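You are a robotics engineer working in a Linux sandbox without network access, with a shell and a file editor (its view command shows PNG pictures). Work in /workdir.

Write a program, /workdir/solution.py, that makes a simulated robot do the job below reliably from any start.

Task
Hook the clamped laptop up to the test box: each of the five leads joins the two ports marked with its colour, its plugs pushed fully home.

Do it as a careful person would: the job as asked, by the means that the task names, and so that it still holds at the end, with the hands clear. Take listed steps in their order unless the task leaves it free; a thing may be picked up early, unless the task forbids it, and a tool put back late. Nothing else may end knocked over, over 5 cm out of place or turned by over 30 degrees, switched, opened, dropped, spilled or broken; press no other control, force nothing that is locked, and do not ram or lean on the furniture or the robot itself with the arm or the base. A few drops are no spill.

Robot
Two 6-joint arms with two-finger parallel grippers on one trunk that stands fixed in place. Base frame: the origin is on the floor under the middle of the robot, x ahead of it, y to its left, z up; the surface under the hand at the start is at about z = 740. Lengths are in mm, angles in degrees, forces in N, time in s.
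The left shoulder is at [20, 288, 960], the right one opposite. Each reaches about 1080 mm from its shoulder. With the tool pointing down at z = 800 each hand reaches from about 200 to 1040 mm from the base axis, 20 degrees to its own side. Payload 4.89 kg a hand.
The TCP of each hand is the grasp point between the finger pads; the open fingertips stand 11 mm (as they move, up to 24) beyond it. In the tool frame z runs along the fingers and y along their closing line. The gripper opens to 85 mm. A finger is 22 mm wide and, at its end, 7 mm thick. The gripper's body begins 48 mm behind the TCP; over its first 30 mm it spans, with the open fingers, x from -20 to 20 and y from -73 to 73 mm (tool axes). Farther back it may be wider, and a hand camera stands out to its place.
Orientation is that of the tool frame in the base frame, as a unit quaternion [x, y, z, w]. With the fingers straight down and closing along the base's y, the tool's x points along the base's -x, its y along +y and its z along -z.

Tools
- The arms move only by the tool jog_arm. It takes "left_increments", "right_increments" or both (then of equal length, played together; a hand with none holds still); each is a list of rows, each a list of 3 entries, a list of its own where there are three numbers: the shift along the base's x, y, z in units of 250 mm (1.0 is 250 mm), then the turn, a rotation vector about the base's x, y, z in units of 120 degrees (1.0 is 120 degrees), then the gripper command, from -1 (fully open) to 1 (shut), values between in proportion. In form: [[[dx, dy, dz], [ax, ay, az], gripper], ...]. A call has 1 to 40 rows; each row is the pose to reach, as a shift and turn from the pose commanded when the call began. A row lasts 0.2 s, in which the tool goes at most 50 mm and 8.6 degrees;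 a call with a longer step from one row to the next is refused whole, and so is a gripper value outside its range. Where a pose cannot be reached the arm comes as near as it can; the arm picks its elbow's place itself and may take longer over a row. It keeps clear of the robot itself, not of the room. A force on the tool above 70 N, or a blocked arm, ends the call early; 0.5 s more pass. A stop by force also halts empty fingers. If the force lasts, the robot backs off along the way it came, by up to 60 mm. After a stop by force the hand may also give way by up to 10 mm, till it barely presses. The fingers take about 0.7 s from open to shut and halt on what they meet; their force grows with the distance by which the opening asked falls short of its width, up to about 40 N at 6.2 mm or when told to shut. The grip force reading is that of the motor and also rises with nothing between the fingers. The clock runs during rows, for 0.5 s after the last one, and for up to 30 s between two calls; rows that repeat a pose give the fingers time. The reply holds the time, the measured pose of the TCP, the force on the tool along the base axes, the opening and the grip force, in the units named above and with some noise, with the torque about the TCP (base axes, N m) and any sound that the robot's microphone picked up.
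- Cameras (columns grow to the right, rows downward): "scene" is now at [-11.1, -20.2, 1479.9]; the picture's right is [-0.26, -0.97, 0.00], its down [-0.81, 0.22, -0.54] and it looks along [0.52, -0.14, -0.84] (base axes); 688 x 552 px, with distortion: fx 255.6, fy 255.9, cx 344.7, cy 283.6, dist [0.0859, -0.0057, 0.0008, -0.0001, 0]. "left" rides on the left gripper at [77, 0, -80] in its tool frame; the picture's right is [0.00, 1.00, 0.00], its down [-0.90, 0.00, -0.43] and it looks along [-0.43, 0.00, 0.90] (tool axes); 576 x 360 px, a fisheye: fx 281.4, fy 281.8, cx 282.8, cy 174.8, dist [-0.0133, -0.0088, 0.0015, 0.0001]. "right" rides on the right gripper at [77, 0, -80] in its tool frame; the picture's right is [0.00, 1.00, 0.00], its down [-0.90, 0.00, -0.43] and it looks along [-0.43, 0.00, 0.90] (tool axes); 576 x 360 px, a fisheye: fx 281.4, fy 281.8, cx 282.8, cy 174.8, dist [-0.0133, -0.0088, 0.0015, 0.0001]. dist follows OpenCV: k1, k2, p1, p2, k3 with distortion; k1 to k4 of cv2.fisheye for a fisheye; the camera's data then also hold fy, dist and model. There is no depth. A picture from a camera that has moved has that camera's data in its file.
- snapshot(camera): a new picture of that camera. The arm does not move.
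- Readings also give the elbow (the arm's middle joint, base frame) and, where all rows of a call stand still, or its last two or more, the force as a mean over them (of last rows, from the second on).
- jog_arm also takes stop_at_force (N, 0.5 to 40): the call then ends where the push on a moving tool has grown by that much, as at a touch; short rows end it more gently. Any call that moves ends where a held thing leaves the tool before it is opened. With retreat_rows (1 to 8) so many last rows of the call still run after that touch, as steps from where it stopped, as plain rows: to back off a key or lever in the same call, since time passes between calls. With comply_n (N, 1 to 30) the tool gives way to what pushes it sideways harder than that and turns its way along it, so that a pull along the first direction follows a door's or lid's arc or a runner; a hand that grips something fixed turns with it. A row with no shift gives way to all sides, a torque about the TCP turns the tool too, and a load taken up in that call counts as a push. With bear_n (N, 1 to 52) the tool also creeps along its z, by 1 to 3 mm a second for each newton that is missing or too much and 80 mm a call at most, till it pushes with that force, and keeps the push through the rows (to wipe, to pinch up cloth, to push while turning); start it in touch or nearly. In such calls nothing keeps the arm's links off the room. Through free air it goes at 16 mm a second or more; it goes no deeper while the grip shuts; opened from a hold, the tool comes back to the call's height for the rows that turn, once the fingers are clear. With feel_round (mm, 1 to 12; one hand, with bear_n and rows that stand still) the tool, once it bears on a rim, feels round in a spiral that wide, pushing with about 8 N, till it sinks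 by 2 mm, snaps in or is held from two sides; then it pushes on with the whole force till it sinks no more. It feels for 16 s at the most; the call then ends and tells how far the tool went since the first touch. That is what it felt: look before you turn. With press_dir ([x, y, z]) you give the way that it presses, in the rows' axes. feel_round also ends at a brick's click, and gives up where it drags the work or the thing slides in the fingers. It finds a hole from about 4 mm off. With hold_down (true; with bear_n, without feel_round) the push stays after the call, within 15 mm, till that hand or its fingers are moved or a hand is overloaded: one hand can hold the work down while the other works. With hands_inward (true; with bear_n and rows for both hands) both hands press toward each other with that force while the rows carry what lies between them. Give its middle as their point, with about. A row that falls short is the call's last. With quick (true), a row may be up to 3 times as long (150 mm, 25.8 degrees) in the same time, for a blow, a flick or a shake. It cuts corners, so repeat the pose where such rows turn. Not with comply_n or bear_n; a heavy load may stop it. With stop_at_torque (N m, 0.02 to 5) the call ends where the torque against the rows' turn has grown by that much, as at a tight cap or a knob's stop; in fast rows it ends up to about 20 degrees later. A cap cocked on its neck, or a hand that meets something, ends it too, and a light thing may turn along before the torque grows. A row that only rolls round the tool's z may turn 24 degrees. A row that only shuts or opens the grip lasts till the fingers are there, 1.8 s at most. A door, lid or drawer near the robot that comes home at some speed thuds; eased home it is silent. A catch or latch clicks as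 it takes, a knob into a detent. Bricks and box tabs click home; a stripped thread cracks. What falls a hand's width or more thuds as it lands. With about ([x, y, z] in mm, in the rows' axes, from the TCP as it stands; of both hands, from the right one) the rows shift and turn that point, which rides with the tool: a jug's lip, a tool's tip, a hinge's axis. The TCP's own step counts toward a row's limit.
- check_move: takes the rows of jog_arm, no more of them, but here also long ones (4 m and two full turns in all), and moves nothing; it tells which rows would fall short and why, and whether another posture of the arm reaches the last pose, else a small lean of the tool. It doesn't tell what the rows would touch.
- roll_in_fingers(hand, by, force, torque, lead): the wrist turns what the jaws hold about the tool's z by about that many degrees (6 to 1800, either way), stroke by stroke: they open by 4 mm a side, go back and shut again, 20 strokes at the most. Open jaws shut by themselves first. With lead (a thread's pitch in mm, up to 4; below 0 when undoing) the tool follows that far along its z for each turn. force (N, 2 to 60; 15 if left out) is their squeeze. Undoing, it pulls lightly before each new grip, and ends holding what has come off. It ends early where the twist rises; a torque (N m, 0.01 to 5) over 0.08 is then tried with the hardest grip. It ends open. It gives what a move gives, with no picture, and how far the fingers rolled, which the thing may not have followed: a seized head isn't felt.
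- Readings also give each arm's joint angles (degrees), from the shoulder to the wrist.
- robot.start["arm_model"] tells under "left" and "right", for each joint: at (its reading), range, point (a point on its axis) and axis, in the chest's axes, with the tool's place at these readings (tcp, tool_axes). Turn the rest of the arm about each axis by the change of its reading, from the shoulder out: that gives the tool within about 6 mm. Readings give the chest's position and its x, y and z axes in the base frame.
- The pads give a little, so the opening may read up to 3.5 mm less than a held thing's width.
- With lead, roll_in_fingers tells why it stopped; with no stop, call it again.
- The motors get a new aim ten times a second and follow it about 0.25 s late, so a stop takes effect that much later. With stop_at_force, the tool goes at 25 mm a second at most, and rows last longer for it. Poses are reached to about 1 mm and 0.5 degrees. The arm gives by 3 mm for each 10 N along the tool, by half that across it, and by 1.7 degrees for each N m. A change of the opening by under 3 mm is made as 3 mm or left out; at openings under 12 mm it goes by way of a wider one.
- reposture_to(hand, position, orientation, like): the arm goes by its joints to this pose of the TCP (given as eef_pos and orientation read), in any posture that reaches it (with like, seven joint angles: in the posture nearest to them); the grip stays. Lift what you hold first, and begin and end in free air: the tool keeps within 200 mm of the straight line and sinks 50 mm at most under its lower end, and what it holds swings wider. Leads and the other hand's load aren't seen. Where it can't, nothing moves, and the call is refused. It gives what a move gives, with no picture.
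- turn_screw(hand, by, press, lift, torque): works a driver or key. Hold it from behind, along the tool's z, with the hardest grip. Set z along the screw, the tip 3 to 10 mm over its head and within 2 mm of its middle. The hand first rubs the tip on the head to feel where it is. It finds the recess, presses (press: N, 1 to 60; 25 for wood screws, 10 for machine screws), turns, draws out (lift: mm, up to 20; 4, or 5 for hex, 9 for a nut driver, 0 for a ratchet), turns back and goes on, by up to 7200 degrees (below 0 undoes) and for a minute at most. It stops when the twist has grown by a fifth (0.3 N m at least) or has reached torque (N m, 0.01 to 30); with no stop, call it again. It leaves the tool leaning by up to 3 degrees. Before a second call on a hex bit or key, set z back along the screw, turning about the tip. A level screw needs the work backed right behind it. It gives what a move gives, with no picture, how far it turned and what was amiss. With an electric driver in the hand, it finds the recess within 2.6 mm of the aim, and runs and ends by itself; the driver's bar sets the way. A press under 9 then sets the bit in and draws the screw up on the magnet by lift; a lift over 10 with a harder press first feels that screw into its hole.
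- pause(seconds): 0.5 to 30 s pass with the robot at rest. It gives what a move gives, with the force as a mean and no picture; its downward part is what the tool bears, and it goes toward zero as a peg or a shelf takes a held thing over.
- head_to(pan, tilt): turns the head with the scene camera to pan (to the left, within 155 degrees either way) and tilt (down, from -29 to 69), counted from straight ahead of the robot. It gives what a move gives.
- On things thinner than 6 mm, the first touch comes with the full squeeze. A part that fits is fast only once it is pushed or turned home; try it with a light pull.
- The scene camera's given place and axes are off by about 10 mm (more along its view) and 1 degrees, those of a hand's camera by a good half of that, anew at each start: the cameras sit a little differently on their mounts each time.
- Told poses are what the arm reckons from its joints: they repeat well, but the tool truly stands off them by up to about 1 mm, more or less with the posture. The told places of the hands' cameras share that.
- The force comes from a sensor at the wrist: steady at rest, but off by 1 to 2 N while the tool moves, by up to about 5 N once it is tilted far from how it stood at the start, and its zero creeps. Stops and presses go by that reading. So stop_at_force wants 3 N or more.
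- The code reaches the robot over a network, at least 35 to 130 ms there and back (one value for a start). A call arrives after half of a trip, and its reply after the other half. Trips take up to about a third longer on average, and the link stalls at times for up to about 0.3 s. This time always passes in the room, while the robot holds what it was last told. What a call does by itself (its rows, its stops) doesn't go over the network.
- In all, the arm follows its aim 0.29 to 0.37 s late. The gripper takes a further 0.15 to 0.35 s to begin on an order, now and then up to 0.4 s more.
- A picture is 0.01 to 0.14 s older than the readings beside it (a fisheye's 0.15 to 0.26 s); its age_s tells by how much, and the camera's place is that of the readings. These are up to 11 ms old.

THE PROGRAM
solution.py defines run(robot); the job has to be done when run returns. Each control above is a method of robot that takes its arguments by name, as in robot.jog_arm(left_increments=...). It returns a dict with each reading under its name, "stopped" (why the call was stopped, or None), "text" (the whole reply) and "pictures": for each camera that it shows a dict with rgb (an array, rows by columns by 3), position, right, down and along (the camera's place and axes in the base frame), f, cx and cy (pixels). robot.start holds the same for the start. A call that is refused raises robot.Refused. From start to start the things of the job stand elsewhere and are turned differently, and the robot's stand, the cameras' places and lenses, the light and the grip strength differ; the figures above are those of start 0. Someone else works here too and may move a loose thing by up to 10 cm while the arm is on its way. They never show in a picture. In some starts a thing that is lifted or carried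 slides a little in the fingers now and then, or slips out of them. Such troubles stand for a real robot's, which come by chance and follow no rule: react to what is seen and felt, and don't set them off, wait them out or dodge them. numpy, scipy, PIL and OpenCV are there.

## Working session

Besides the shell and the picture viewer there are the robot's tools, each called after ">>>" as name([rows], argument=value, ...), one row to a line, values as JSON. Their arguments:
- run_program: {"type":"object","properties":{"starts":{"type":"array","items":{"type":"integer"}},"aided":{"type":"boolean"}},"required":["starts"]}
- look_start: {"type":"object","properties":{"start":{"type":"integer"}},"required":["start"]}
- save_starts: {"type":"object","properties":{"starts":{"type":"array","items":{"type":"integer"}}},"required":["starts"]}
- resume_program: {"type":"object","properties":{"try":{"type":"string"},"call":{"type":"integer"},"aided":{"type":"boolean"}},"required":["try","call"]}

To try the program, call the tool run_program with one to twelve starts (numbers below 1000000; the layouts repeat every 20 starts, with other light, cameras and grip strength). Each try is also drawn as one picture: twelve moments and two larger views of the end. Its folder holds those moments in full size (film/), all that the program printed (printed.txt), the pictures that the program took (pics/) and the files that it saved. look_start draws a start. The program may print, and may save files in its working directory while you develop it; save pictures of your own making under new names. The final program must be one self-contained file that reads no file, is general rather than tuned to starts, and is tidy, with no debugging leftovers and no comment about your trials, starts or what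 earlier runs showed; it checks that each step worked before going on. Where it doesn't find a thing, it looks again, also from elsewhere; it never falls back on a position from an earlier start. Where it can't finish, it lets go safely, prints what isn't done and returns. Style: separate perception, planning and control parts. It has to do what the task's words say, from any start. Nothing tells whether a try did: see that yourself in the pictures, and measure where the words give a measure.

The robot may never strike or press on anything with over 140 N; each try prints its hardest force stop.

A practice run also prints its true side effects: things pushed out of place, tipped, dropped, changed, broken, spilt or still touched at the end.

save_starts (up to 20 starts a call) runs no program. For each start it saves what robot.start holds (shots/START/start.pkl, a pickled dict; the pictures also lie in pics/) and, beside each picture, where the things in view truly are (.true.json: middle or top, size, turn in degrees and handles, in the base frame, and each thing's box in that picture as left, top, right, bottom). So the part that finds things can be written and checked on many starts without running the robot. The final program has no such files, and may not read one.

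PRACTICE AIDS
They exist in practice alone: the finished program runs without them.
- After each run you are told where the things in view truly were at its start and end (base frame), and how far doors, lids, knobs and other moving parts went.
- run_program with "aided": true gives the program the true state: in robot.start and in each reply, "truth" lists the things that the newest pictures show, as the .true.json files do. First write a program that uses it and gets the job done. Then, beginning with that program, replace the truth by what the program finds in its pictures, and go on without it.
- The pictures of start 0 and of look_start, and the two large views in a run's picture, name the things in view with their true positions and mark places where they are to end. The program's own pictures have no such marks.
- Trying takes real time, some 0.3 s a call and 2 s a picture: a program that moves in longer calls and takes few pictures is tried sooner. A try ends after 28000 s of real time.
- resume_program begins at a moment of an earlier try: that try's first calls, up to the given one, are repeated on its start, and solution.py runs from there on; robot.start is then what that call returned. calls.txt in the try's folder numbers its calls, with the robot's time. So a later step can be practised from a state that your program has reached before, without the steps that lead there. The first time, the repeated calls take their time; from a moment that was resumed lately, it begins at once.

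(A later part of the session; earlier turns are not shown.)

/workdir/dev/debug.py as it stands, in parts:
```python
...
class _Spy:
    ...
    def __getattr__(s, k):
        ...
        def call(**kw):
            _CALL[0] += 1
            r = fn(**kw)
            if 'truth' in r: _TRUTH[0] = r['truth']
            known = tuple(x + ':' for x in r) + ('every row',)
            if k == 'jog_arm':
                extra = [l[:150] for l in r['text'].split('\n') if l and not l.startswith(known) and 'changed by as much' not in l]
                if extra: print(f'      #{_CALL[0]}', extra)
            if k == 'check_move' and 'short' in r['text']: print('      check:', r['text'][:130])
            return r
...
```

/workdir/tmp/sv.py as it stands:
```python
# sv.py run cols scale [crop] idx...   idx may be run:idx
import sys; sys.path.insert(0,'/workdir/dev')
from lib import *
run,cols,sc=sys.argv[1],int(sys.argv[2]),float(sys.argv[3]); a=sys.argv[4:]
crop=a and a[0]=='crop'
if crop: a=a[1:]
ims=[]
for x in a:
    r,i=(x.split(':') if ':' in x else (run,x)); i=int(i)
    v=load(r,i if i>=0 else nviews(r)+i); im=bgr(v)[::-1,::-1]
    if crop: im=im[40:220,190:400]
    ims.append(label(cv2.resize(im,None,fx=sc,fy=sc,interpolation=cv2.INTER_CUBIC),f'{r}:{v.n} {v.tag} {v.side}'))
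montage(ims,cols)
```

>>> run_program(starts=[12,13,14,15,16,17,18,19,3,6,7,11], aided=true)

```text
start 12: the program ran to its end; ended at 820 s after 446 calls; force stops 0; side effects: none; picture: runs/013_start12/film.png
truly, at the start (base frame, mm): black power lead middle [263.0, -245.0, 739.0]; black power plug middle [331.0, -101.0, 745.0], turned -18.0 degrees; black power plug middle [285.0, -86.0, 745.0], turned -18.0 degrees; yellow network lead middle [507.0, 258.0, 743.0]; yellow network plug middle [568.0, 108.0, 746.0], turned -166.0 degrees; yellow network plug middle [521.0, 97.0, 746.0], turned -166.0 degrees; blue video lead middle [540.0, -242.0, 743.0]; blue video plug middle [493.0, -89.0, 745.0], turned 26.0 degrees; blue video plug middle [450.0, -110.0, 745.0], turned 26.0 degrees; red data lead middle [341.0, 201.0, 743.0]; red data plug middle [410.0, 56.0, 744.0], turned -164.0 degrees; red data plug middle [363.0, 44.0, 744.0], turned -160.0 degrees; green sound lead middle [265.0, 255.0, 737.0]; green sound plug middle [359.0, 125.0, 745.0], turned -160.0 degrees; green sound plug middle [315.0, 100.0, 745.0], turned -152.0 degrees
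truly, at the end (base frame, mm): black power lead middle [459.0, 82.0, 762.0]; black power plug middle [590.0, -80.0, 782.0], turned -92.0 degrees; black power plug middle [590.0, 251.0, 782.0], turned -89.0 degrees; yellow network lead middle [449.0, 86.0, 757.0]; yellow network plug middle [592.0, 213.0, 782.0], turned -89.0 degrees; yellow network plug middle [592.0, -40.0, 782.0], turned -91.0 degrees; blue video lead middle [468.0, -12.0, 759.0]; blue video plug middle [589.0, -200.0, 782.0], turned -91.0 degrees; blue video plug middle [589.0, 175.0, 782.0], turned -90.0 degrees; red data lead middle [452.0, 38.0, 760.0]; red data plug middle [589.0, 137.0, 782.0], turned -90.0 degrees; red data plug middle [589.0, -120.0, 782.0], turned -90.0 degrees; green sound lead middle [447.0, -27.0, 760.0]; green sound plug middle [593.0, 99.0, 782.0], turned -90.0 degrees; green sound plug middle [593.0, -160.0, 781.0], turned -89.0 degrees; slim battery pack middle [440.0, -793.0, 756.0], turned -90.0 degrees
left: [] turns 13 tugs 1

start 13: the program ran to its end; ended at 854 s after 456 calls; force stops 0; side effects: none; picture: runs/013_start13/film.png
truly, at the start (base frame, mm): black power lead middle [396.0, -360.0, 743.0]; black power plug middle [352.0, -207.0, 746.0], turned 22.0 degrees; black power plug middle [309.0, -225.0, 745.0], turned 23.0 degrees; yellow network lead middle [524.0, 178.0, 744.0]; yellow network plug middle [546.0, 18.0, 746.0], turned 180.0 degrees; yellow network plug middle [498.0, 18.0, 746.0], turned 179.0 degrees; blue video lead middle [395.0, -311.0, 745.0]; blue video plug middle [453.0, -162.0, 745.0], turned -12.0 degrees; blue video plug middle [406.0, -151.0, 745.0], turned -12.0 degrees; red data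 lead middle [341.0, 126.0, 742.0]; red data plug middle [333.0, -34.0, 744.0], turned 168.0 degrees; red data plug middle [286.0, -24.0, 744.0], turned 168.0 degrees; green sound lead middle [464.0, 151.0, 742.0]; green sound plug middle [450.0, -11.0, 745.0], turned 166.0 degrees; green sound plug middle [404.0, 0.0, 745.0], turned 166.0 degrees
truly, at the end (base frame, mm): black power lead middle [458.0, 31.0, 759.0]; black power plug middle [590.0, -130.0, 782.0], turned -91.0 degrees; black power plug middle [590.0, 201.0, 782.0], turned -89.0 degrees; yellow network lead middle [448.0, 36.0, 757.0]; yellow network plug middle [592.0, 163.0, 782.0], turned -89.0 degrees; yellow network plug middle [592.0, -90.0, 782.0], turned -90.0 degrees; blue video lead middle [467.0, -63.0, 761.0]; blue video plug middle [589.0, -250.0, 782.0], turned -91.0 degrees; blue video plug middle [589.0, 125.0, 782.0], turned -89.0 degrees; red data lead middle [448.0, -45.0, 760.0]; red data plug middle [589.0, 87.0, 782.0], turned -90.0 degrees; red data plug middle [589.0, -170.0, 782.0], turned -90.0 degrees; green sound lead middle [459.0, -62.0, 755.0]; green sound plug middle [593.0, 49.0, 782.0], turned -90.0 degrees; green sound plug middle [593.0, -210.0, 782.0], turned -90.0 degrees; slim battery pack middle [440.0, -843.0, 756.0], turned -90.0 degrees
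left: [] turns 13 tugs 2

start 14: the program ran to its end; ended at 767 s after 441 calls; force stops 0; side effects: none; picture: runs/013_start14/film.png
truly, at the start (base frame, mm): black power lead middle [444.0, -121.0, 743.0]; black power plug middle [495.0, 31.0, 745.0], turned -10.0 degrees; black power plug middle [447.0, 39.0, 745.0], turned -9.0 degrees; yellow network lead middle [589.0, 280.0, 744.0]; yellow network plug middle [565.0, 120.0, 746.0], turned 163.0 degrees; yellow network plug middle [519.0, 135.0, 746.0], turned 163.0 degrees; blue video lead middle [450.0, -214.0, 744.0]; blue video plug middle [538.0, -78.0, 745.0], turned -23.0 degrees; blue video plug middle [492.0, -63.0, 747.0], turned -27.0 degrees; red data lead middle [583.0, 167.0, 742.0]; red data plug middle [583.0, 8.0, 744.0], turned 171.0 degrees; red data plug middle [535.0, 14.0, 744.0], turned 171.0 degrees; green sound lead middle [298.0, 317.0, 721.0]; green sound plug middle [404.0, 205.0, 745.0], turned -142.0 degrees; green sound plug middle [367.0, 174.0, 745.0], turned -141.0 degrees
truly, at the end (base frame, mm): black power lead middle [509.0, 83.0, 757.0]; black power plug middle [640.0, -80.0, 782.0], turned -91.0 degrees; black power plug middle [640.0, 251.0, 782.0], turned -89.0 degrees; yellow network lead middle [498.0, 95.0, 757.0]; yellow network plug middle [642.0, 213.0, 782.0], turned -90.0 degrees; yellow network plug middle [642.0, -40.0, 782.0], turned -90.0 degrees; blue video lead middle [545.0, 27.0, 762.0]; blue video plug middle [639.0, -199.0, 782.0], turned -92.0 degrees; blue video plug middle [639.0, 175.0, 781.0], turned -90.0 degrees; red data lead middle [537.0, 24.0, 758.0]; red data plug middle [639.0, 137.0, 782.0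], turned -90.0 degrees; red data plug middle [639.0, -120.0, 782.0], turned -91.0 degrees; green sound lead middle [497.0, -26.0, 761.0]; green sound plug middle [643.0, 99.0, 782.0], turned -88.0 degrees; green sound plug middle [643.0, -160.0, 782.0], turned -90.0 degrees; slim battery pack middle [490.0, -793.0, 756.0], turned -90.0 degrees
left: [] turns 11 tugs 0

start 15: the program ran to its end; ended at 797 s after 448 calls; force stops 0; side effects: none; picture: runs/013_start15/film.png
truly, at the start (base frame, mm): black power lead middle [388.0, -60.0, 743.0]; black power plug middle [393.0, 100.0, 745.0], turned 7.0 degrees; black power plug middle [345.0, 94.0, 745.0], turned 7.0 degrees; yellow network lead middle [456.0, 347.0, 745.0]; yellow network plug middle [556.0, 220.0, 747.0], turned -151.0 degrees; yellow network plug middle [514.0, 196.0, 747.0], turned -151.0 degrees; blue video lead middle [467.0, -54.0, 743.0]; blue video plug middle [494.0, 104.0, 745.0], turned -1.0 degrees; blue video plug middle [446.0, 105.0, 745.0], turned -1.0 degrees; red data lead middle [503.0, 365.0, 743.0]; red data plug middle [439.0, 219.0, 745.0], turned 147.0 degrees; red data plug middle [398.0, 245.0, 744.0], turned 148.0 degrees; green sound lead middle [286.0, 336.0, 742.0]; green sound plug middle [342.0, 183.0, 745.0], turned -168.0 degrees; green sound plug middle [295.0, 174.0, 745.0], turned -168.0 degrees
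truly, at the end (base frame, mm): black power lead middle [462.0, 132.0, 761.0]; black power plug middle [590.0, -30.0, 782.0], turned -90.0 degrees; black power plug middle [589.0, 301.0, 782.0], turned -89.0 degrees; yellow network lead middle [473.0, 95.0, 763.0]; yellow network plug middle [592.0, 262.0, 782.0], turned -88.0 degrees; yellow network plug middle [592.0, 10.0, 782.0], turned -90.0 degrees; blue video lead middle [489.0, 35.0, 765.0]; blue video plug middle [589.0, -150.0, 782.0], turned -91.0 degrees; blue video plug middle [589.0, 225.0, 782.0], turned -89.0 degrees; red data lead middle [508.0, 109.0, 771.0]; red data plug middle [589.0, -70.0, 782.0], turned -91.0 degrees; red data plug middle [589.0, 186.0, 782.0], turned -89.0 degrees; green sound lead middle [447.0, 23.0, 762.0]; green sound plug middle [593.0, 149.0, 782.0], turned -90.0 degrees; green sound plug middle [593.0, -110.0, 782.0], turned -90.0 degrees; slim battery pack middle [440.0, -743.0, 756.0], turned -90.0 degrees
left: [] turns 12 tugs 2

start 16: the program ran to its end; ended at 1167 s after 629 calls; force stops 0; side effects: none; picture: runs/013_start16/film.png
truly, at the start (base frame, mm): black power lead middle [305.0, -291.0, 743.0]; black power plug middle [295.0, -131.0, 745.0], turned 12.0 degrees; black power plug middle [248.0, -141.0, 745.0], turned 12.0 degrees; yellow network lead middle [442.0, 222.0, 743.0]; yellow network plug middle [511.0, 76.0, 746.0], turned -162.0 degrees; yellow network plug middle [466.0, 63.0, 746.0], turned -169.0 degrees; blue video lead middle [482.0, -301.0, 743.0]; blue video plug middle [505.0, -143.0, 745.0], turned 0.0 degrees; blue video plug middle [457.0, -143.0, 745.0], turned 0.0 degrees; red data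 lead middle [335.0, 174.0, 744.0]; red data plug middle [397.0, 26.0, 744.0], turned -171.0 degrees; red data plug middle [348.0, 15.0, 745.0], turned -164.0 degrees; green sound lead middle [343.0, 130.0, 742.0]; green sound plug middle [300.0, -27.0, 745.0], turned 157.0 degrees; green sound plug middle [256.0, -8.0, 745.0], turned 156.0 degrees
truly, at the end (base frame, mm): black power lead middle [411.0, -21.0, 761.0]; black power plug middle [540.0, -180.0, 782.0], turned -91.0 degrees; black power plug middle [540.0, 151.0, 782.0], turned -90.0 degrees; yellow network lead middle [404.0, -31.0, 757.0]; yellow network plug middle [542.0, 113.0, 782.0], turned -89.0 degrees; yellow network plug middle [542.0, -140.0, 782.0], turned -90.0 degrees; blue video lead middle [418.0, -103.0, 759.0]; blue video plug middle [539.0, -299.0, 782.0], turned -91.0 degrees; blue video plug middle [539.0, 75.0, 782.0], turned -89.0 degrees; red data lead middle [400.0, -70.0, 759.0]; red data plug middle [539.0, 37.0, 782.0], turned -90.0 degrees; red data plug middle [540.0, -220.0, 782.0], turned -90.0 degrees; green sound lead middle [413.0, -131.0, 760.0]; green sound plug middle [543.0, -260.0, 782.0], turned -90.0 degrees; green sound plug middle [543.0, -1.0, 782.0], turned -90.0 degrees; label feeder middle [501.0, 820.0, 777.0], turned -90.0 degrees
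left: [] turns 21 tugs 6

start 17: the program ran to its end; ended at 782 s after 448 calls; force stops 0; side effects: none; picture: runs/013_start17/film.png
truly, at the start (base frame, mm): black power lead middle [331.0, -275.0, 743.0]; black power plug middle [369.0, -126.0, 745.0], turned -18.0 degrees; black power plug middle [322.0, -113.0, 745.0], turned -3.0 degrees; yellow network lead middle [577.0, 110.0, 743.0]; yellow network plug middle [580.0, -55.0, 746.0], turned 146.0 degrees; yellow network plug middle [540.0, -28.0, 746.0], turned 146.0 degrees; blue video lead middle [399.0, -240.0, 744.0]; blue video plug middle [457.0, -90.0, 745.0], turned -12.0 degrees; blue video plug middle [410.0, -81.0, 745.0], turned -12.0 degrees; red data lead middle [379.0, 156.0, 742.0]; red data plug middle [433.0, 5.0, 744.0], turned -169.0 degrees; red data plug middle [386.0, -4.0, 744.0], turned -169.0 degrees; green sound lead middle [258.0, 222.0, 732.0]; green sound plug middle [332.0, 81.0, 745.0], turned -158.0 degrees; green sound plug middle [288.0, 63.0, 745.0], turned -158.0 degrees
truly, at the end (base frame, mm): black power lead middle [460.0, -12.0, 757.0]; black power plug middle [590.0, -180.0, 782.0], turned -91.0 degrees; black power plug middle [590.0, 151.0, 782.0], turned -89.0 degrees; yellow network lead middle [479.0, -14.0, 764.0]; yellow network plug middle [592.0, 113.0, 782.0], turned -89.0 degrees; yellow network plug middle [592.0, -140.0, 782.0], turned 90.0 degrees; blue video lead middle [468.0, -113.0, 760.0]; blue video plug middle [589.0, -300.0, 782.0], turned -90.0 degrees; blue video plug middle [589.0, 75.0, 782.0], turned -89.0 degrees; red data lead middle [446.0, -92.0, 760.0]; red data plug middle [589.0, 37.0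, 782.0], turned -89.0 degrees; red data plug middle [589.0, -220.0, 781.0], turned -91.0 degrees; green sound lead middle [447.0, -126.0, 759.0]; green sound plug middle [593.0, -1.0, 782.0], turned -88.0 degrees; green sound plug middle [593.0, -260.0, 781.0], turned -89.0 degrees
left: [] turns 13 tugs 3

start 18: the program ran to its end; ended at 1020 s after 554 calls; force stops 0; side effects: none; picture: runs/013_start18/film.png
truly, at the start (base frame, mm): black power lead middle [460.0, -360.0, 743.0]; black power plug middle [384.0, -220.0, 745.0], turned 35.0 degrees; black power plug middle [346.0, -249.0, 745.0], turned 37.0 degrees; yellow network lead middle [542.0, 184.0, 743.0]; yellow network plug middle [564.0, 21.0, 746.0], turned 166.0 degrees; yellow network plug middle [518.0, 32.0, 746.0], turned 166.0 degrees; blue video lead middle [507.0, -352.0, 745.0]; blue video plug middle [567.0, -204.0, 745.0], turned -14.0 degrees; blue video plug middle [521.0, -192.0, 745.0], turned -15.0 degrees; red data lead middle [365.0, 102.0, 744.0]; red data plug middle [350.0, -43.0, 744.0], turned -173.0 degrees; red data plug middle [302.0, -48.0, 744.0], turned -173.0 degrees; green sound lead middle [419.0, 171.0, 742.0]; green sound plug middle [346.0, 25.0, 745.0], turned 145.0 degrees; green sound plug middle [307.0, 53.0, 745.0], turned 145.0 degrees
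truly, at the end (base frame, mm): black power lead middle [462.0, 54.0, 761.0]; black power plug middle [589.0, -130.0, 782.0], turned -91.0 degrees; black power plug middle [590.0, 201.0, 782.0], turned -90.0 degrees; yellow network lead middle [483.0, 55.0, 757.0]; yellow network plug middle [592.0, 163.0, 782.0], turned -90.0 degrees; yellow network plug middle [592.0, -89.0, 782.0], turned -92.0 degrees; blue video lead middle [475.0, -71.0, 757.0]; blue video plug middle [589.0, -250.0, 782.0], turned -91.0 degrees; blue video plug middle [589.0, 125.0, 781.0], turned -89.0 degrees; red data lead middle [505.0, -1.0, 764.0]; red data plug middle [589.0, 87.0, 782.0], turned -90.0 degrees; red data plug middle [589.0, -170.0, 782.0], turned -90.0 degrees; green sound lead middle [447.0, -75.0, 759.0]; green sound plug middle [593.0, 49.0, 782.0], turned -90.0 degrees; green sound plug middle [593.0, -210.0, 782.0], turned -90.0 degrees; slim battery pack middle [440.0, -843.0, 756.0], turned -90.0 degrees
left: [] turns 15 tugs 3

start 19: the program ran to its end; ended at 1159 s after 673 calls; force stops 0; side effects: none; picture: runs/013_start19/film.png
truly, at the start (base frame, mm): black power lead middle [242.0, -171.0, 743.0]; black power plug middle [303.0, -23.0, 745.0], turned -14.0 degrees; black power plug middle [256.0, -11.0, 745.0], turned -14.0 degrees; yellow network lead middle [499.0, 329.0, 743.0]; yellow network plug middle [525.0, 166.0, 746.0], turned 163.0 degrees; yellow network plug middle [480.0, 181.0, 746.0], turned 163.0 degrees; blue video lead middle [491.0, -85.0, 743.0]; blue video plug middle [539.0, 71.0, 745.0], turned 10.0 degrees; blue video plug middle [492.0, 63.0, 745.0], turned 10.0 degrees; red data lead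 middle [311.0, 249.0, 743.0]; red data plug middle [387.0, 108.0, 744.0], turned -160.0 degrees; red data plug middle [341.0, 92.0, 744.0], turned -161.0 degrees; green sound lead middle [226.0, 343.0, 742.0]; green sound plug middle [261.0, 188.0, 745.0], turned -175.0 degrees; green sound plug middle [249.0, 183.0, 745.0], turned -166.0 degrees
truly, at the end (base frame, mm): black power lead middle [411.0, 91.0, 762.0]; black power plug middle [539.0, -80.0, 782.0], turned -89.0 degrees; black power plug middle [540.0, 251.0, 782.0], turned -89.0 degrees; yellow network lead middle [403.0, 60.0, 761.0]; yellow network plug middle [542.0, 213.0, 782.0], turned -90.0 degrees; yellow network plug middle [542.0, -40.0, 782.0], turned -91.0 degrees; blue video lead middle [419.0, -2.0, 759.0]; blue video plug middle [539.0, -199.0, 782.0], turned -91.0 degrees; blue video plug middle [539.0, 175.0, 781.0], turned -89.0 degrees; red data lead middle [401.0, 39.0, 761.0]; red data plug middle [539.0, 137.0, 782.0], turned -91.0 degrees; red data plug middle [539.0, -120.0, 782.0], turned -90.0 degrees; green sound lead middle [396.0, -28.0, 761.0]; green sound plug middle [543.0, 99.0, 782.0], turned -90.0 degrees; green sound plug middle [543.0, -160.0, 782.0], turned -89.0 degrees; slim battery pack middle [482.0, -793.0, 756.0], turned -91.0 degrees
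left: [] turns 22 tugs 10

start 3: the program ran to its end; ended at 950 s after 527 calls; force stops 0; side effects: none; picture: runs/013_start3/film.png
truly, at the start (base frame, mm): black power lead middle [309.0, -88.0, 743.0]; black power plug middle [332.0, 71.0, 745.0], turned 0.0 degrees; black power plug middle [284.0, 70.0, 745.0], turned 0.0 degrees; yellow network lead middle [546.0, 249.0, 743.0]; yellow network plug middle [599.0, 97.0, 746.0], turned -170.0 degrees; yellow network plug middle [554.0, 88.0, 746.0], turned -169.0 degrees; blue video lead middle [517.0, -204.0, 743.0]; blue video plug middle [480.0, -49.0, 745.0], turned 22.0 degrees; blue video plug middle [436.0, -66.0, 745.0], turned 22.0 degrees; red data lead middle [397.0, 248.0, 742.0]; red data plug middle [420.0, 116.0, 744.0], turned -145.0 degrees; red data plug middle [381.0, 88.0, 744.0], turned -145.0 degrees; green sound lead middle [367.0, 395.0, 742.0]; green sound plug middle [372.0, 232.0, 745.0], turned 173.0 degrees; green sound plug middle [324.0, 238.0, 745.0], turned 173.0 degrees
truly, at the end (base frame, mm): black power lead middle [457.0, 139.0, 760.0]; black power plug middle [589.0, -30.0, 782.0], turned -91.0 degrees; black power plug middle [590.0, 301.0, 782.0], turned -90.0 degrees; yellow network lead middle [449.0, 143.0, 757.0]; yellow network plug middle [592.0, 263.0, 782.0], turned -90.0 degrees; yellow network plug middle [592.0, 11.0, 782.0], turned -92.0 degrees; blue video lead middle [468.0, 36.0, 759.0]; blue video plug middle [589.0, -150.0, 782.0], turned -91.0 degrees; blue video plug middle [589.0, 225.0, 782.0], turned -89.0 degrees; red data lead middle [459.0, 101.0, 762.0]; red data plug middle [589.0, 187.0, 782.0],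 turned -90.0 degrees; red data plug middle [589.0, -70.0, 782.0], turned -90.0 degrees; green sound lead middle [446.0, 26.0, 760.0]; green sound plug middle [593.0, 149.0, 782.0], turned -90.0 degrees; green sound plug middle [593.0, -110.0, 782.0], turned -90.0 degrees; slim battery pack middle [440.0, -743.0, 756.0], turned -90.0 degrees
left: [] turns 15 tugs 2

start 6: the program ran to its end; ended at 760 s after 440 calls; force stops 0; side effects: none; picture: runs/013_start6/film.png
truly, at the start (base frame, mm): black power lead middle [420.0, -221.0, 743.0]; black power plug middle [342.0, -82.0, 745.0], turned 38.0 degrees; black power plug middle [304.0, -111.0, 745.0], turned 38.0 degrees; yellow network lead middle [497.0, 144.0, 743.0]; yellow network plug middle [535.0, -16.0, 746.0], turned 171.0 degrees; yellow network plug middle [488.0, -9.0, 746.0], turned 171.0 degrees; blue video lead middle [325.0, -413.0, 743.0]; blue video plug middle [365.0, -258.0, 745.0], turned -6.0 degrees; blue video plug middle [317.0, -253.0, 745.0], turned -6.0 degrees; red data lead middle [399.0, 54.0, 743.0]; red data plug middle [464.0, -95.0, 744.0], turned 162.0 degrees; red data plug middle [418.0, -80.0, 744.0], turned 162.0 degrees; green sound lead middle [418.0, 250.0, 742.0]; green sound plug middle [411.0, 87.0, 745.0], turned 169.0 degrees; green sound plug middle [364.0, 97.0, 745.0], turned 170.0 degrees
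truly, at the end (base frame, mm): black power lead middle [409.0, -21.0, 758.0]; black power plug middle [540.0, -180.0, 782.0], turned -90.0 degrees; black power plug middle [540.0, 151.0, 782.0], turned -89.0 degrees; yellow network lead middle [399.0, -30.0, 756.0]; yellow network plug middle [542.0, 113.0, 782.0], turned -89.0 degrees; yellow network plug middle [542.0, -140.0, 782.0], turned -91.0 degrees; blue video lead middle [442.0, -112.0, 768.0]; blue video plug middle [539.0, 75.0, 782.0], turned -90.0 degrees; blue video plug middle [539.0, -299.0, 782.0], turned -91.0 degrees; red data lead middle [408.0, -117.0, 756.0]; red data plug middle [539.0, 37.0, 782.0], turned -90.0 degrees; red data plug middle [539.0, -220.0, 782.0], turned -91.0 degrees; green sound lead middle [398.0, -129.0, 756.0]; green sound plug middle [543.0, -1.0, 782.0], turned -90.0 degrees; green sound plug middle [543.0, -260.0, 782.0], turned -90.0 degrees; label feeder middle [501.0, 820.0, 777.0], turned -90.0 degrees
left: [] turns 13 tugs 2

start 7: the program ran to its end; ended at 1959 s after 1075 calls; force stops 1, the hardest at 70 N; side effects: none; picture: runs/013_start7/film.png
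truly, at the start (base frame, mm): black power lead middle [366.0, -394.0, 743.0]; black power plug middle [396.0, -240.0, 745.0], turned -7.0 degrees; black power plug middle [364.0, -234.0, 745.0], turned -6.0 degrees; yellow network lead middle [606.0, 178.0, 743.0]; yellow network plug middle [600.0, 13.0, 746.0], turned 149.0 degrees; yellow network plug middle [559.0, 38.0, 746.0], turned 149.0 degrees; blue video lead middle [470.0, -273.0, 743.0]; blue video plug middle [578.0, -155.0, 745.0], turned -34.0 degrees; blue video plug middle [538.0, -129.0, 745.0], turned -34.0 degrees; red data lead middle [463.0, 23.0, 744.0]; red data plug middle [380.0, -114.0, 744.0], turned 140.0 degrees; red data plug middle [343.0, -83.0, 744.0], turned 140.0 degrees; green sound lead middle [469.0, 80.0, 742.0]; green sound plug middle [482.0, -83.0, 745.0], turned 175.0 degrees; green sound plug middle [434.0, -79.0, 745.0], turned 176.0 degrees
truly, at the end (base frame, mm): black power lead middle [507.0, -24.0, 759.0]; black power plug middle [640.0, -180.0, 782.0], turned -91.0 degrees; black power plug middle [640.0, 151.0, 782.0], turned -88.0 degrees; yellow network lead middle [497.0, -19.0, 758.0]; yellow network plug middle [642.0, 113.0, 782.0], turned -89.0 degrees; yellow network plug middle [642.0, -139.0, 782.0], turned -92.0 degrees; blue video lead middle [530.0, -110.0, 768.0]; blue video plug middle [639.0, -299.0, 782.0], turned -91.0 degrees; blue video plug middle [638.0, 75.0, 782.0], turned -89.0 degrees; red data lead middle [457.0, -146.0, 752.0]; red data plug middle [369.0, -183.0, 749.0], turned 76.0 degrees; red data plug middle [639.0, -220.0, 782.0], turned -90.0 degrees; green sound lead middle [501.0, -114.0, 757.0]; green sound plug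 middle [643.0, -1.0, 782.0], turned -90.0 degrees; green sound plug middle [643.0, -260.0, 782.0], turned -90.0 degrees
left: [[laptop, red]] turns 43 tugs 6

start 11: the program ran to its end; ended at 832 s after 467 calls; force stops 0; side effects: none; picture: runs/013_start11/film.png
truly, at the start (base frame, mm): black power lead middle [358.0, -165.0, 743.0]; black power plug middle [372.0, -5.0, 745.0], turned 4.0 degrees; black power plug middle [324.0, -8.0, 745.0], turned 4.0 degrees; yellow network lead middle [509.0, 140.0, 743.0]; yellow network plug middle [579.0, -7.0, 746.0], turned -163.0 degrees; yellow network plug middle [533.0, -21.0, 746.0], turned -163.0 degrees; blue video lead middle [556.0, -306.0, 743.0]; blue video plug middle [552.0, -146.0, 745.0], turned 10.0 degrees; blue video plug middle [505.0, -154.0, 745.0], turned 10.0 degrees; red data lead middle [406.0, 129.0, 742.0]; red data plug middle [461.0, -21.0, 744.0], turned -169.0 degrees; red data plug middle [414.0, -30.0, 744.0], turned -169.0 degrees; green sound lead middle [310.0, 248.0, 742.0]; green sound plug middle [365.0, 95.0, 745.0], turned -168.0 degrees; green sound plug middle [318.0, 86.0, 745.0], turned -168.0 degrees
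truly, at the end (base frame, mm): black power lead middle [462.0, 28.0, 762.0]; black power plug middle [590.0, -130.0, 782.0], turned -90.0 degrees; black power plug middle [590.0, 201.0, 782.0], turned -89.0 degrees; yellow network lead middle [446.0, 37.0, 758.0]; yellow network plug middle [592.0, 163.0, 782.0], turned -89.0 degrees; yellow network plug middle [592.0, -90.0, 782.0], turned -91.0 degrees; blue video lead middle [464.0, -68.0, 761.0]; blue video plug middle [589.0, -250.0, 782.0], turned -90.0 degrees; blue video plug middle [589.0, 125.0, 782.0], turned -89.0 degrees; red data lead middle [447.0, -51.0, 759.0]; red data plug middle [589.0, 87.0, 782.0], turned -90.0 degrees; red data plug middle [589.0, -170.0, 782.0], turned -90.0 degrees; green sound lead middle [446.0, -66.0, 762.0]; green sound plug middle [593.0, 49.0, 782.0], turned -90.0 degrees; green sound plug middle [593.0, -210.0, 782.0], turned -90.0 degrees; slim battery pack middle [440.0, -843.0, 756.0], turned -90.0 degrees
left: [] turns 14 tugs 4
```

```bash
cd /workdir && for r in runs/013_*; do echo "== $r snaps $(grep -c 'heard: snap' $r/log.txt)"; grep -E "Trying again|SLID|FOULED|^#[0-9]+ (lay_aside|press_home|unplug|read_gap)|push  -> False|guess_free|Not done|Trace" $r/log.txt | sed -E 's/\[.*//; s/^#[0-9]+ //' | cut -c1-90 | sort | uniq -c | sort -rn | head -12; done; grep -hE "^ +#[0-9]+ \[" runs/013*/log.txt | sed -E 's/^ +#[0-9]+ //; s/[0-9.]+/N/g' | sort | uniq -c | sort -rn | head -12 | cut -c1-260
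```

```text
== runs/013_start11 snaps 0
      1    held v72 steady 
== runs/013_start12 snaps 0
      1 lay_aside right blue 
      1 Trying again: the fingers missed the red lead
== runs/013_start13 snaps 0
      1 press_home left laptop yellow 0.86
      1 Trying again: the fingers did not close on the green plug
== runs/013_start14 snaps 0
      1 read_gap right box black
      1 read_gap left laptop yellow
      1 press_home left laptop yellow 0.89
      1 Trying again: the yellow plug has slipped out
== runs/013_start15 snaps 0
      1 press_home right laptop black 1.42
      1    held v48 steady 
== runs/013_start16 snaps 0
      2 Trying again: the fingers did not close on the red plug
      2    FOULED
      1 lay_aside right yellow 
      1 lay_aside right black 
      1 lay_aside left yellow 
      1    guess_free_end v88 green -> 
== runs/013_start17 snaps 0
== runs/013_start18 snaps 0
      9    push  -> False
      1 lay_aside right red 
      1 Trying again: the fingers missed the red lead
== runs/013_start19 snaps 0
      1 read_gap left laptop blue
      1 press_home left laptop blue 1.45
      1 lay_aside left red 
      1 Trying again: the fingers did not close on the yellow plug
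      1    held v74 steady 
== runs/013_start3 snaps 0
      3 lay_aside right blue 
      1 read_gap left laptop yellow
      1 read_gap left laptop red
      1 press_home left laptop yellow 0.82
== runs/013_start6 snaps 0
      1 Trying again: the black plug does not lie as it seemed to
== runs/013_start7 snaps 0
     17 lay_aside right red 
      5 Trying again: the fingers missed the green lead
      3 lay_aside left red 
      2 Trying again: the left hand cannot get to its viewpoint
      1 lay_aside right black 
      1 lay_aside left green 
      1 Trying again: the right hand was stopped: stopped in row 35 (right hand): the force on the
      1 Trying again: the right hand fell short
      1 Trying again: the fingers did not close on the red plug
      1 Not done: the red plug is not home in the laptop.
```

```bash
cd /workdir && sed -i "s/known = tuple(x + ':' for x in r) + ('every row',)/known = tuple(x + ':' for x in r if x != 'heard') + ('every row',)/" dev/debug.py && grep -vE "^ +#[0-9]+ to|ranks|check:|hand_for|seated_gap|^#[0-9]+ choose|pinch|set_down" runs/013_start7/log.txt | sed -n '8,400p' | cut -c1-170 | awk '/choose  ->/{c++} c>=4 && c<=24' | head -150
```

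```text
   choose  -> Move(yellow [308.2  97.2 746.2][-137.3    0.1    0. ] box 69.00 True)
   examine  -> [v34, Move(yellow [308.4  99.1 745.9][-143.1   -0.3    0.1] box 69.00 True)]
   pick_grasp  -> Grasp([324.3 111.  764.8][ 36.9  13.  180. ] 29.00 15.50 1.71 None)
   fit_lying yellow -> Fit([308.3  99.1 746.6][-143.    -0.3    0.3] 0.97)
   take  -> [[-15.2  -0.   23.8][180.  -12.7 180. ], 0.28]
#181 bring left box yellow [-15.2  -0.   23.8][180.  -12.7 180. ]
   held v36 steady [ 0.2 -0.2 -0.  -0.6  0.3  0.3] 0.82
   bring  -> [-15.4  -0.2  23.9][179.7 -13.  179.5]
#190 plug_in left box yellow [-15.4  -0.2  23.9][179.7 -13.  179.5]
   push  -> True
   plug_in  -> True
   choose  -> Move(black [ 399.4 -226.7  745.2][70.9  0.   0. ] box 72.11 True)
   examine  -> [v39, Move(black [ 399.7 -226.4  745.1][70.8 -0.3  0.2] box 72.11 True)]
   pick_grasp  -> Grasp([ 393.1 -245.4  765.1][-109.2   13.  -180. ] 24.90 15.50 1.71 None)
   fit_lying black -> Fit([ 399.8 -226.4  745.8][70.7 -0.9  7.6] 1.00)
   take  -> [[-15.3  -0.   24.7][180.  -12.6 180. ], 0.00]
#215 bring right box black [-15.3  -0.   24.7][180.  -12.6 180. ]
   held v41 steady [ 0.1 -0.3  0.  -0.   0.2  0.4] 0.91
   bring  -> [-15.4  -0.3  24.7][ 179.6  -12.7 -179.9]
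#224 plug_in right box black [-15.4  -0.3  24.7][ 179.6  -12.7 -179.9]
   push  -> True
   plug_in  -> True
   choose  -> Move(black [ 367.  -217.4  745.3][72.6  0.  -0. ] laptop 51.26 True)
   examine  -> [v44, Move(black [ 366.1 -217.8  745.1][72.2 -0.1  0.2] laptop 51.26 True)]
   pick_grasp  -> Grasp([ 360.  -237.   765.1][-107.8   13.  -180. ] 24.90 15.50 1.71 None)
   fit_lying black -> Fit([ 366.2 -217.9  745.9][72.3  0.1  1.6] 1.00)
   take  -> [[-15.1  -0.   24.3][180.  -12.7 180. ], 0.00]
#247 bring right laptop black [-15.1  -0.   24.3][180.  -12.7 180. ]
#249 lay_aside right black [-15.1  -0.   24.3][180.  -12.7 180. ]
   choose  -> Move(black [ 368.2 -215.2  745.3][72.7 -0.  -0. ] laptop 51.11 True)
   examine  -> [v47, Move(black [ 366.3 -216.2  745.1][73.2 -0.2  0.1] laptop 51.11 True)]
   pick_grasp  -> Grasp([ 360.5 -235.5  765.1][-106.8   13.  -180. ] 24.90 15.50 1.71 None)
   fit_lying black -> Fit([ 366.4 -216.4  745.8][73.4 -0.2  5.3] 0.99)
   take  -> [[-15.2   0.   24.6][180.  -12.9 180. ], 0.00]
#266 bring right laptop black [-15.2   0.   24.6][180.  -12.9 180. ]
   held v49 steady [ 0.1 -0.4  0.1 -0.   0.1  0.5] 0.63
   bring  -> [-15.3  -0.4  24.6][ 179.5  -13.1 -179.9]
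#276 plug_in right laptop black [-15.3  -0.4  24.6][ 179.5  -13.1 -179.9]
   push  -> True
   plug_in  -> True
   choose  -> Move(green [481.6 -94.6 744.5][-94.    0.   -0.1] laptop 80.40 True)
   examine  -> [v52, Move(green [481.2 -94.7 744.4][-94.9  -0.4  -0.1] laptop 80.40 True)]
   pick_grasp  -> Grasp([487.3  23.1 763.6][  88.1    0.  -180. ] 19.60 118.00 52.13 [65.8 23.9  0. ])
Trying again: the fingers missed the green lead
#300 let_go left
   choose  -> Move(green [432.8 -91.3 744.5][-98.7   0.2   0. ] box 81.88 True)
   examine  -> [v54, Move(green [432.6 -90.8 744.4][-100.5   -0.3   -0.1] box 81.88 True)]
   pick_grasp  -> Grasp([442.1   2.5 763.6][ 94.5   0.  180. ] 19.60 94.00 37.03 [12.2 68.9  0. ])
Trying again: the fingers missed the green lead
#314 let_go left
   choose  -> Move(green [480.5 -95.6 744.5][-94.8   0.1  -0.1] laptop 80.51 True)
   examine  -> [v56, Move(green [480.6 -94.5 744.4][-94.6  -0.1  -0.1] laptop 80.51 True)]
   pick_grasp  -> Grasp([493.8  46.9 763.7][ 79.4   0.  180. ] 13.60 142.00 58.35 [65.8 23.9  0. ])
Trying again: the fingers missed the green lead
#328 let_go left
   choose  -> Move(green [432.8 -90.9 744.5][-100.8    0.    -0. ] box 81.92 True)
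   examine  -> [v58, Move(green [432.5 -91.1 744.4][-102.1   -0.3   -0.1] box 81.92 True)]
   pick_grasp  -> Grasp([444.2 -22.  763.7][ 86.9   0.  180. ] 13.60 70.00 36.76 [12.2 68.9  0. ])
   choose  -> Move(green [453.1 -25.1 744.5][-99.8   0.1  -0. ] box 81.27 True)
   examine  -> [v60, Move(green [452.6 -24.7 744.5][-98.4  -0.2  -0. ] box 81.27 True)]
   pick_grasp  -> Grasp([452.   75.9 763.7][111.6   0.  180. ] 13.60 102.00 60.11 [-95.  164.5   0. ])
Trying again: the fingers missed the green lead
#361 let_go left
   choose  -> Move(green [453.1 -25.7 744.5][-97.5  -0.1  -0. ] box 81.34 True)
   examine  -> [v62, Move(green [452.7 -25.4 744.4][-97.7  -0.2  -0. ] box 81.34 True)]
   pick_grasp  -> Grasp([452.   75.3 763.7][109.3   0.  180. ] 13.60 102.00 76.09 [-95.  164.5   0. ])
Trying again: the fingers missed the green lead
#375 let_go left
#377 inspect 
   inspect  -> False
   choose  -> Move(red [337.9 -88.6 744. ][-131.1    0.1   -0. ] box 85.20 True)
   examine  -> [v66, Move(red [339.  -88.7 743.9][-129.4   -0.2   -0.1] box 85.20 True)]
   pick_grasp  -> Grasp([351.9 -73.  764.7][ 50.6  13.  180. ] 30.00 15.50 1.71 None)
   fit_lying red -> Fit([338.9 -88.7 744. ][-129.4    0.2   -1.3] 0.99)
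   take  -> [[-15.  -0.  26.][180.  -12.9 180. ], -1.27]
#397 bring left box red [-15.  -0.  26.][180.  -12.9 180. ]
   held v68 steady [ 0.1 -0.5  0.  -0.2  0.   0.1] 0.84
   bring  -> [-15.   -0.5  26.1][179.9 -12.9 179.8]
#406 plug_in left box red [-15.   -0.5  26.1][179.9 -12.9 179.8]
   push  -> True
   plug_in  -> True
   choose  -> Move(red [387.8 -55.1 744.1][169.4  -0.1  -0. ] laptop 71.41 True)
   examine  -> [v72, Move(red [392.  -44.1 743.9][157.4  -0.3  -0.2] laptop 71.41 True)]
   pick_grasp  -> Grasp([414.3 -51.2 766.8][-23.7  12.9 174.9] 20.60 18.00 249.98 None)
   fit_lying red -> Fit([391.7 -45.1 761.4][157.3  -5.1  59.2] 0.63)
Trying again: the fingers did not close on the red plug
#433 let_go right
   choose  -> Move(red [383.9 -46.2 744. ][162.3  -0.    0.3] laptop 72.32 True)
   examine  -> [v75, Move(red [389.8 -45.7 744. ][160.8   0.1  -1. ] laptop 72.32 True)]
   pick_grasp  -> Grasp([397.9 -52.7 766.2][ -19.2    0.  -170. ] 20.60 10.00 296.30 [-35.  -60.6   0. ])
   choose  -> Move(red [383.9 -52.3 744. ][166.   -0.    0.3] laptop 75.16 True)
   examine  -> [v77, Move(red [386.7 -52.2 744.1][166.6   0.1   0.2] laptop 75.16 True)]
   pick_grasp  -> Grasp([396.5 -54.5 763.5][-13.4   0.  180. ] 20.60 10.00 259.00 [-34.5 -28.9   0. ])
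   choose  -> Move(red [352.4 -81.8 743.9][168.3  -0.1   0.6] laptop 63.18 True)
   examine  -> [v79, Move(red [357.1 -79.2 744.1][164.7  -0.1   1. ] laptop 63.18 True)]
   pick_grasp  -> Grasp([376.6 -84.6 764.7][-15.3  13.  180. ] 30.00 15.50 2.07 None)
   fit_lying red -> Fit([357.6 -81.  748.9][166.3   3.7  68.9] 0.99)
   take  -> [[-15.2   0.   24.4][180. -13. 180.], 68.95]
#487 lay_aside right red [-15.2   0.   24.4][180. -13. 180.] 50.00
   choose  -> Move(red [ 353.1 -125.7  744. ][178.5  -0.    0.5] laptop 62.57 True)
   examine  -> [v82, Move(red [ 355.8 -122.3  744. ][174.   -0.1  -0.5] laptop 62.57 True)]
   pick_grasp  -> Grasp([ 375.9 -124.4  764.7][ -6.  13. 180.] 30.00 15.50 1.71 None)
   fit_lying red -> Fit([ 356.3 -123.8  748.9][175.8   0.   65.3] 0.99)
   take  -> [[-15.8   0.   24. ][180.  -12.8 180. ], 65.34]
#505 lay_aside right red [-15.8   0.   24. ][180.  -12.8 180. ] -50.00
   choose  -> Move(red [ 352.7 -121.5  744. ][174.3  -0.    0.5] laptop 62.62 True)
   examine  -> [v85, Move(red [ 356.9 -119.2  744.1][172.8  -0.1   0.7] laptop 62.62 True)]
   pick_grasp  -> Grasp([ 377.  -121.7  764.7][ -7.2  13.  180. ] 30.00 15.50 1.71 None)
   fit_lying red -> Fit([ 357.4 -120.3  749.3][173.9   0.7  62.6] 0.99)
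   take  -> [[-15.6   0.   24.1][180.  -13.1 180. ], 62.56]
#525 lay_aside right red [-15.6   0.   24.1][180.  -13.1 180. ] 50.00
#530 inspect 
   inspect  -> False
   choose  -> Move(red [ 349.3 -162.3  744. ][-179.2    0.     0.2] laptop 67.70 True)
   examine  -> [v90, Move(red [ 354.9 -163.8  744. ][-175.    -0.1    0.8] laptop 67.70 True)]
   pick_grasp  -> Grasp([ 375.1 -162.1  764.7][  5.  13. 180.] 30.00 15.50 1.71 None)
   fit_lying red -> Fit([ 355.4 -161.5  748.7][-178.1    0.4   73.1] 0.98)
   take  -> [[-15.7  -0.   24.8][180.  -12.7 180. ], 73.14]
#553 lay_aside left red [-15.7  -0.   24.8][180.  -12.7 180. ] -50.00
Trying again: the left hand cannot get to its viewpoint
#562 let_go left
   choose  -> Move(red [ 351.4 -152.9  744. ][174.3  -0.1   0.5] laptop 62.80 True)
   examine  -> [v93, Move(red [ 355.9 -150.   744.1][172.8  -0.1  -0.7] laptop 62.80 True)]
   pick_grasp  -> Grasp([ 376.  -152.5  764.7][ -7.2  13.  180. ] 30.00 15.50 1.71 None)
   fit_lying red -> Fit([ 356.4 -151.9  749.1][175.1   0.9  68.8] 0.99)
   take  -> [[-15.1   0.   23.7][180.  -12.7 180. ], 68.81]
#578 lay_aside right red [-15.1   0.   23.7][180.  -12.7 180. ] 50.00
   choose  -> Move(red [ 353.7 -157.7  743.9][179.3  -0.1   0.5] laptop 71.05 True)
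   examine  -> [v96, Move(red [ 357.6 -157.   750.3][178.8  -0.   96.8] laptop 71.05 True)]
   pick_grasp  -> Grasp([ 376.5 -157.4  764.7][ -1.2  13.  180. ] 30.00 15.50 1.71 None)
   fit_lying red -> Fit([ 357.5 -156.6  749.2][178.4  -1.   99.9] 0.78)
   take  -> [[-15.1  -0.   21.5][180.  -13.1 180. ], -80.06]
#599 lay_aside right red [-15.1  -0.   21.5][180.  -13.1 180. ] 50.00
   choose  -> Move(green [480.8 -93.8 744.5][-94.6   0.   -0.1] laptop 76.27 True)
   examine  -> [v100, Move(green [481.3 -94.8 744.4][-94.3  -0.1   0.1] laptop 76.27 True)]
   pick_grasp  -> Grasp([488.8  -1.1 763.7][ 88.7   0.  180. ] 13.60 94.00 43.10 [89.3 32.5  0. ])
```

```bash
cd /workdir && grep -nE -B5 "missed the" runs/013_start7/log.txt runs/013_start12/log.txt runs/013_start18/log.txt | grep -E " to |stopped" | cut -c10-175; awk '/^#487 lay_aside/,/^#49[0-9] choose/' runs/013_start7/log.txt | cut -c1-175; python tmp/sv.py runs/013_start7 3 0.9 52 54 79 80 82 83
```

```text
start7/log.txt-273-      #299 to [487.3  23.1 761.1] at [487.1  23.7 767.7] F [-0.3  0.2  2.6] M [0.06, -0.06, -0.02] op 19.6 0.1 STOP
start7/log.txt-274-      #300 to [487.1  23.7 767.7] at [487.   23.7 767.9] F [-0.7 -0.3  1.1] M [0.06, -0.1, -0.01] op 0.0 32.5 
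start7/log.txt-285-      #313 to [442.1   2.5 761.1] at [442.2   2.4 767.5] F [-0.6  0.1  2.3] M [0.03, -0.02, -0.02] op 19.9 0.4 STOP
start7/log.txt-286-      #314 to [442.2   2.4 767.5] at [442.1   2.4 768. ] F [-0.9  0.   1.6] M [-0.02, -0.02, -0.01] op 0.0 31.1 
start7/log.txt-297-      #327 to [493.8  46.9 761.2] at [494.2  46.4 768.1] F [-0.5  0.4  2.4] M [0.0, 0.0, -0.01] op 13.9 0.2 STOP
start7/log.txt-298-      #328 to [494.2  46.4 768.1] at [494.1  46.4 768.2] F [-0.5 -0.   0.9] M [-0.02, 0.03, 0.01] op 0.0 31.3 
start7/log.txt-325-      #360 to [452.   75.9 761.2] at [451.9  75.8 767.7] F [-0.5  0.3  2.4] M [-0.02, 0.0, 0.0] op 13.9 0.3 STOP
start7/log.txt-326-      #361 to [451.9  75.8 767.7] at [451.6  75.9 767.1] F [-0.8  0.3  1.6] M [-0.05, -0.09, 0.0] op 0.0 30.7 
start7/log.txt-337-      #374 to [452.   75.3 761.2] at [451.9  74.9 767.2] F [-0.5 -0.2  1.7] M [0.06, -0.02, 0.0] op 13.7 0.4 STOP
start7/log.txt-338-      #375 to [451.9  74.9 767.2] at [451.8  74.9 767.3] F [-0.3 -0.2 -0.1] M [0.05, -0.04, 0.0] op 0.0 34.0 
start12/log.txt-287-      #316 to [337.  132.1 761.7] at [337.  131.8 770.4] F [-0.5 -0.5 -0.3] M [0.07, -0.07, 0.0] op 13.7 0.0 STOP
start12/log.txt-288-      #317 to [337.  131.8 770.4] at [336.8 131.8 770.5] F [-0.5 -0.2  0.1] M [0.02, -0.04, 0.01] op 0.0 26.3 
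start18/log.txt-268-      #303 to [385.3 -21.3 761.3] at [386.  -21.5 769.1] F [0.8 0.9 2.6] M [-0.08, 0.04, 0.0] op 14.9 0.5 STOP
start18/log.txt-269-      #304 to [386.  -21.5 769.1] at [385.5 -21.2 768.8] F [1.2 1.1 1.4] M [-0.13, 0.06, -0.02] op 0.0 31.8 
#487 lay_aside right red [-15.2   0.   24.4][180. -13. 180.] 50.00
#487 set_down right [ 374.9 -105.1  771.3][-23.7   8.3 129.3] 20.00
      #488 to [376.  -85.5 791.3] at [375.9 -85.3 791.4] F [ 0.5  0.2 -0.7] M [-0.01, 0.07, 0.01] op 9.2 39.9 
      #489 to [ 374.9 -105.1  791.3] at [ 375.2 -104.7  791.4] F [0.4 2.3 1.6] M [0.01, -0.04, 0.13] op 8.8 40.0 
      #490 to [ 374.9 -105.1  772.8] at [ 375.2 -104.8  772.6] F [0.3 1.7 2.4] M [0.08, -0.09, 0.1] op 8.8 40.0 
      #491 to [ 374.9 -105.1  772.8] at [ 375.2 -104.8  772.6] F [0.2 1.4 2.4] M [0.11, -0.09, 0.08] op 18.8 0.0 
      #492 to [384.8 -88.3 813.5] at [384.7 -88.4 813.5] F [0.3 1.2 1. ] M [-0.03, 0.0, 0.04] op 18.8 0.0 
#492 choose 
```

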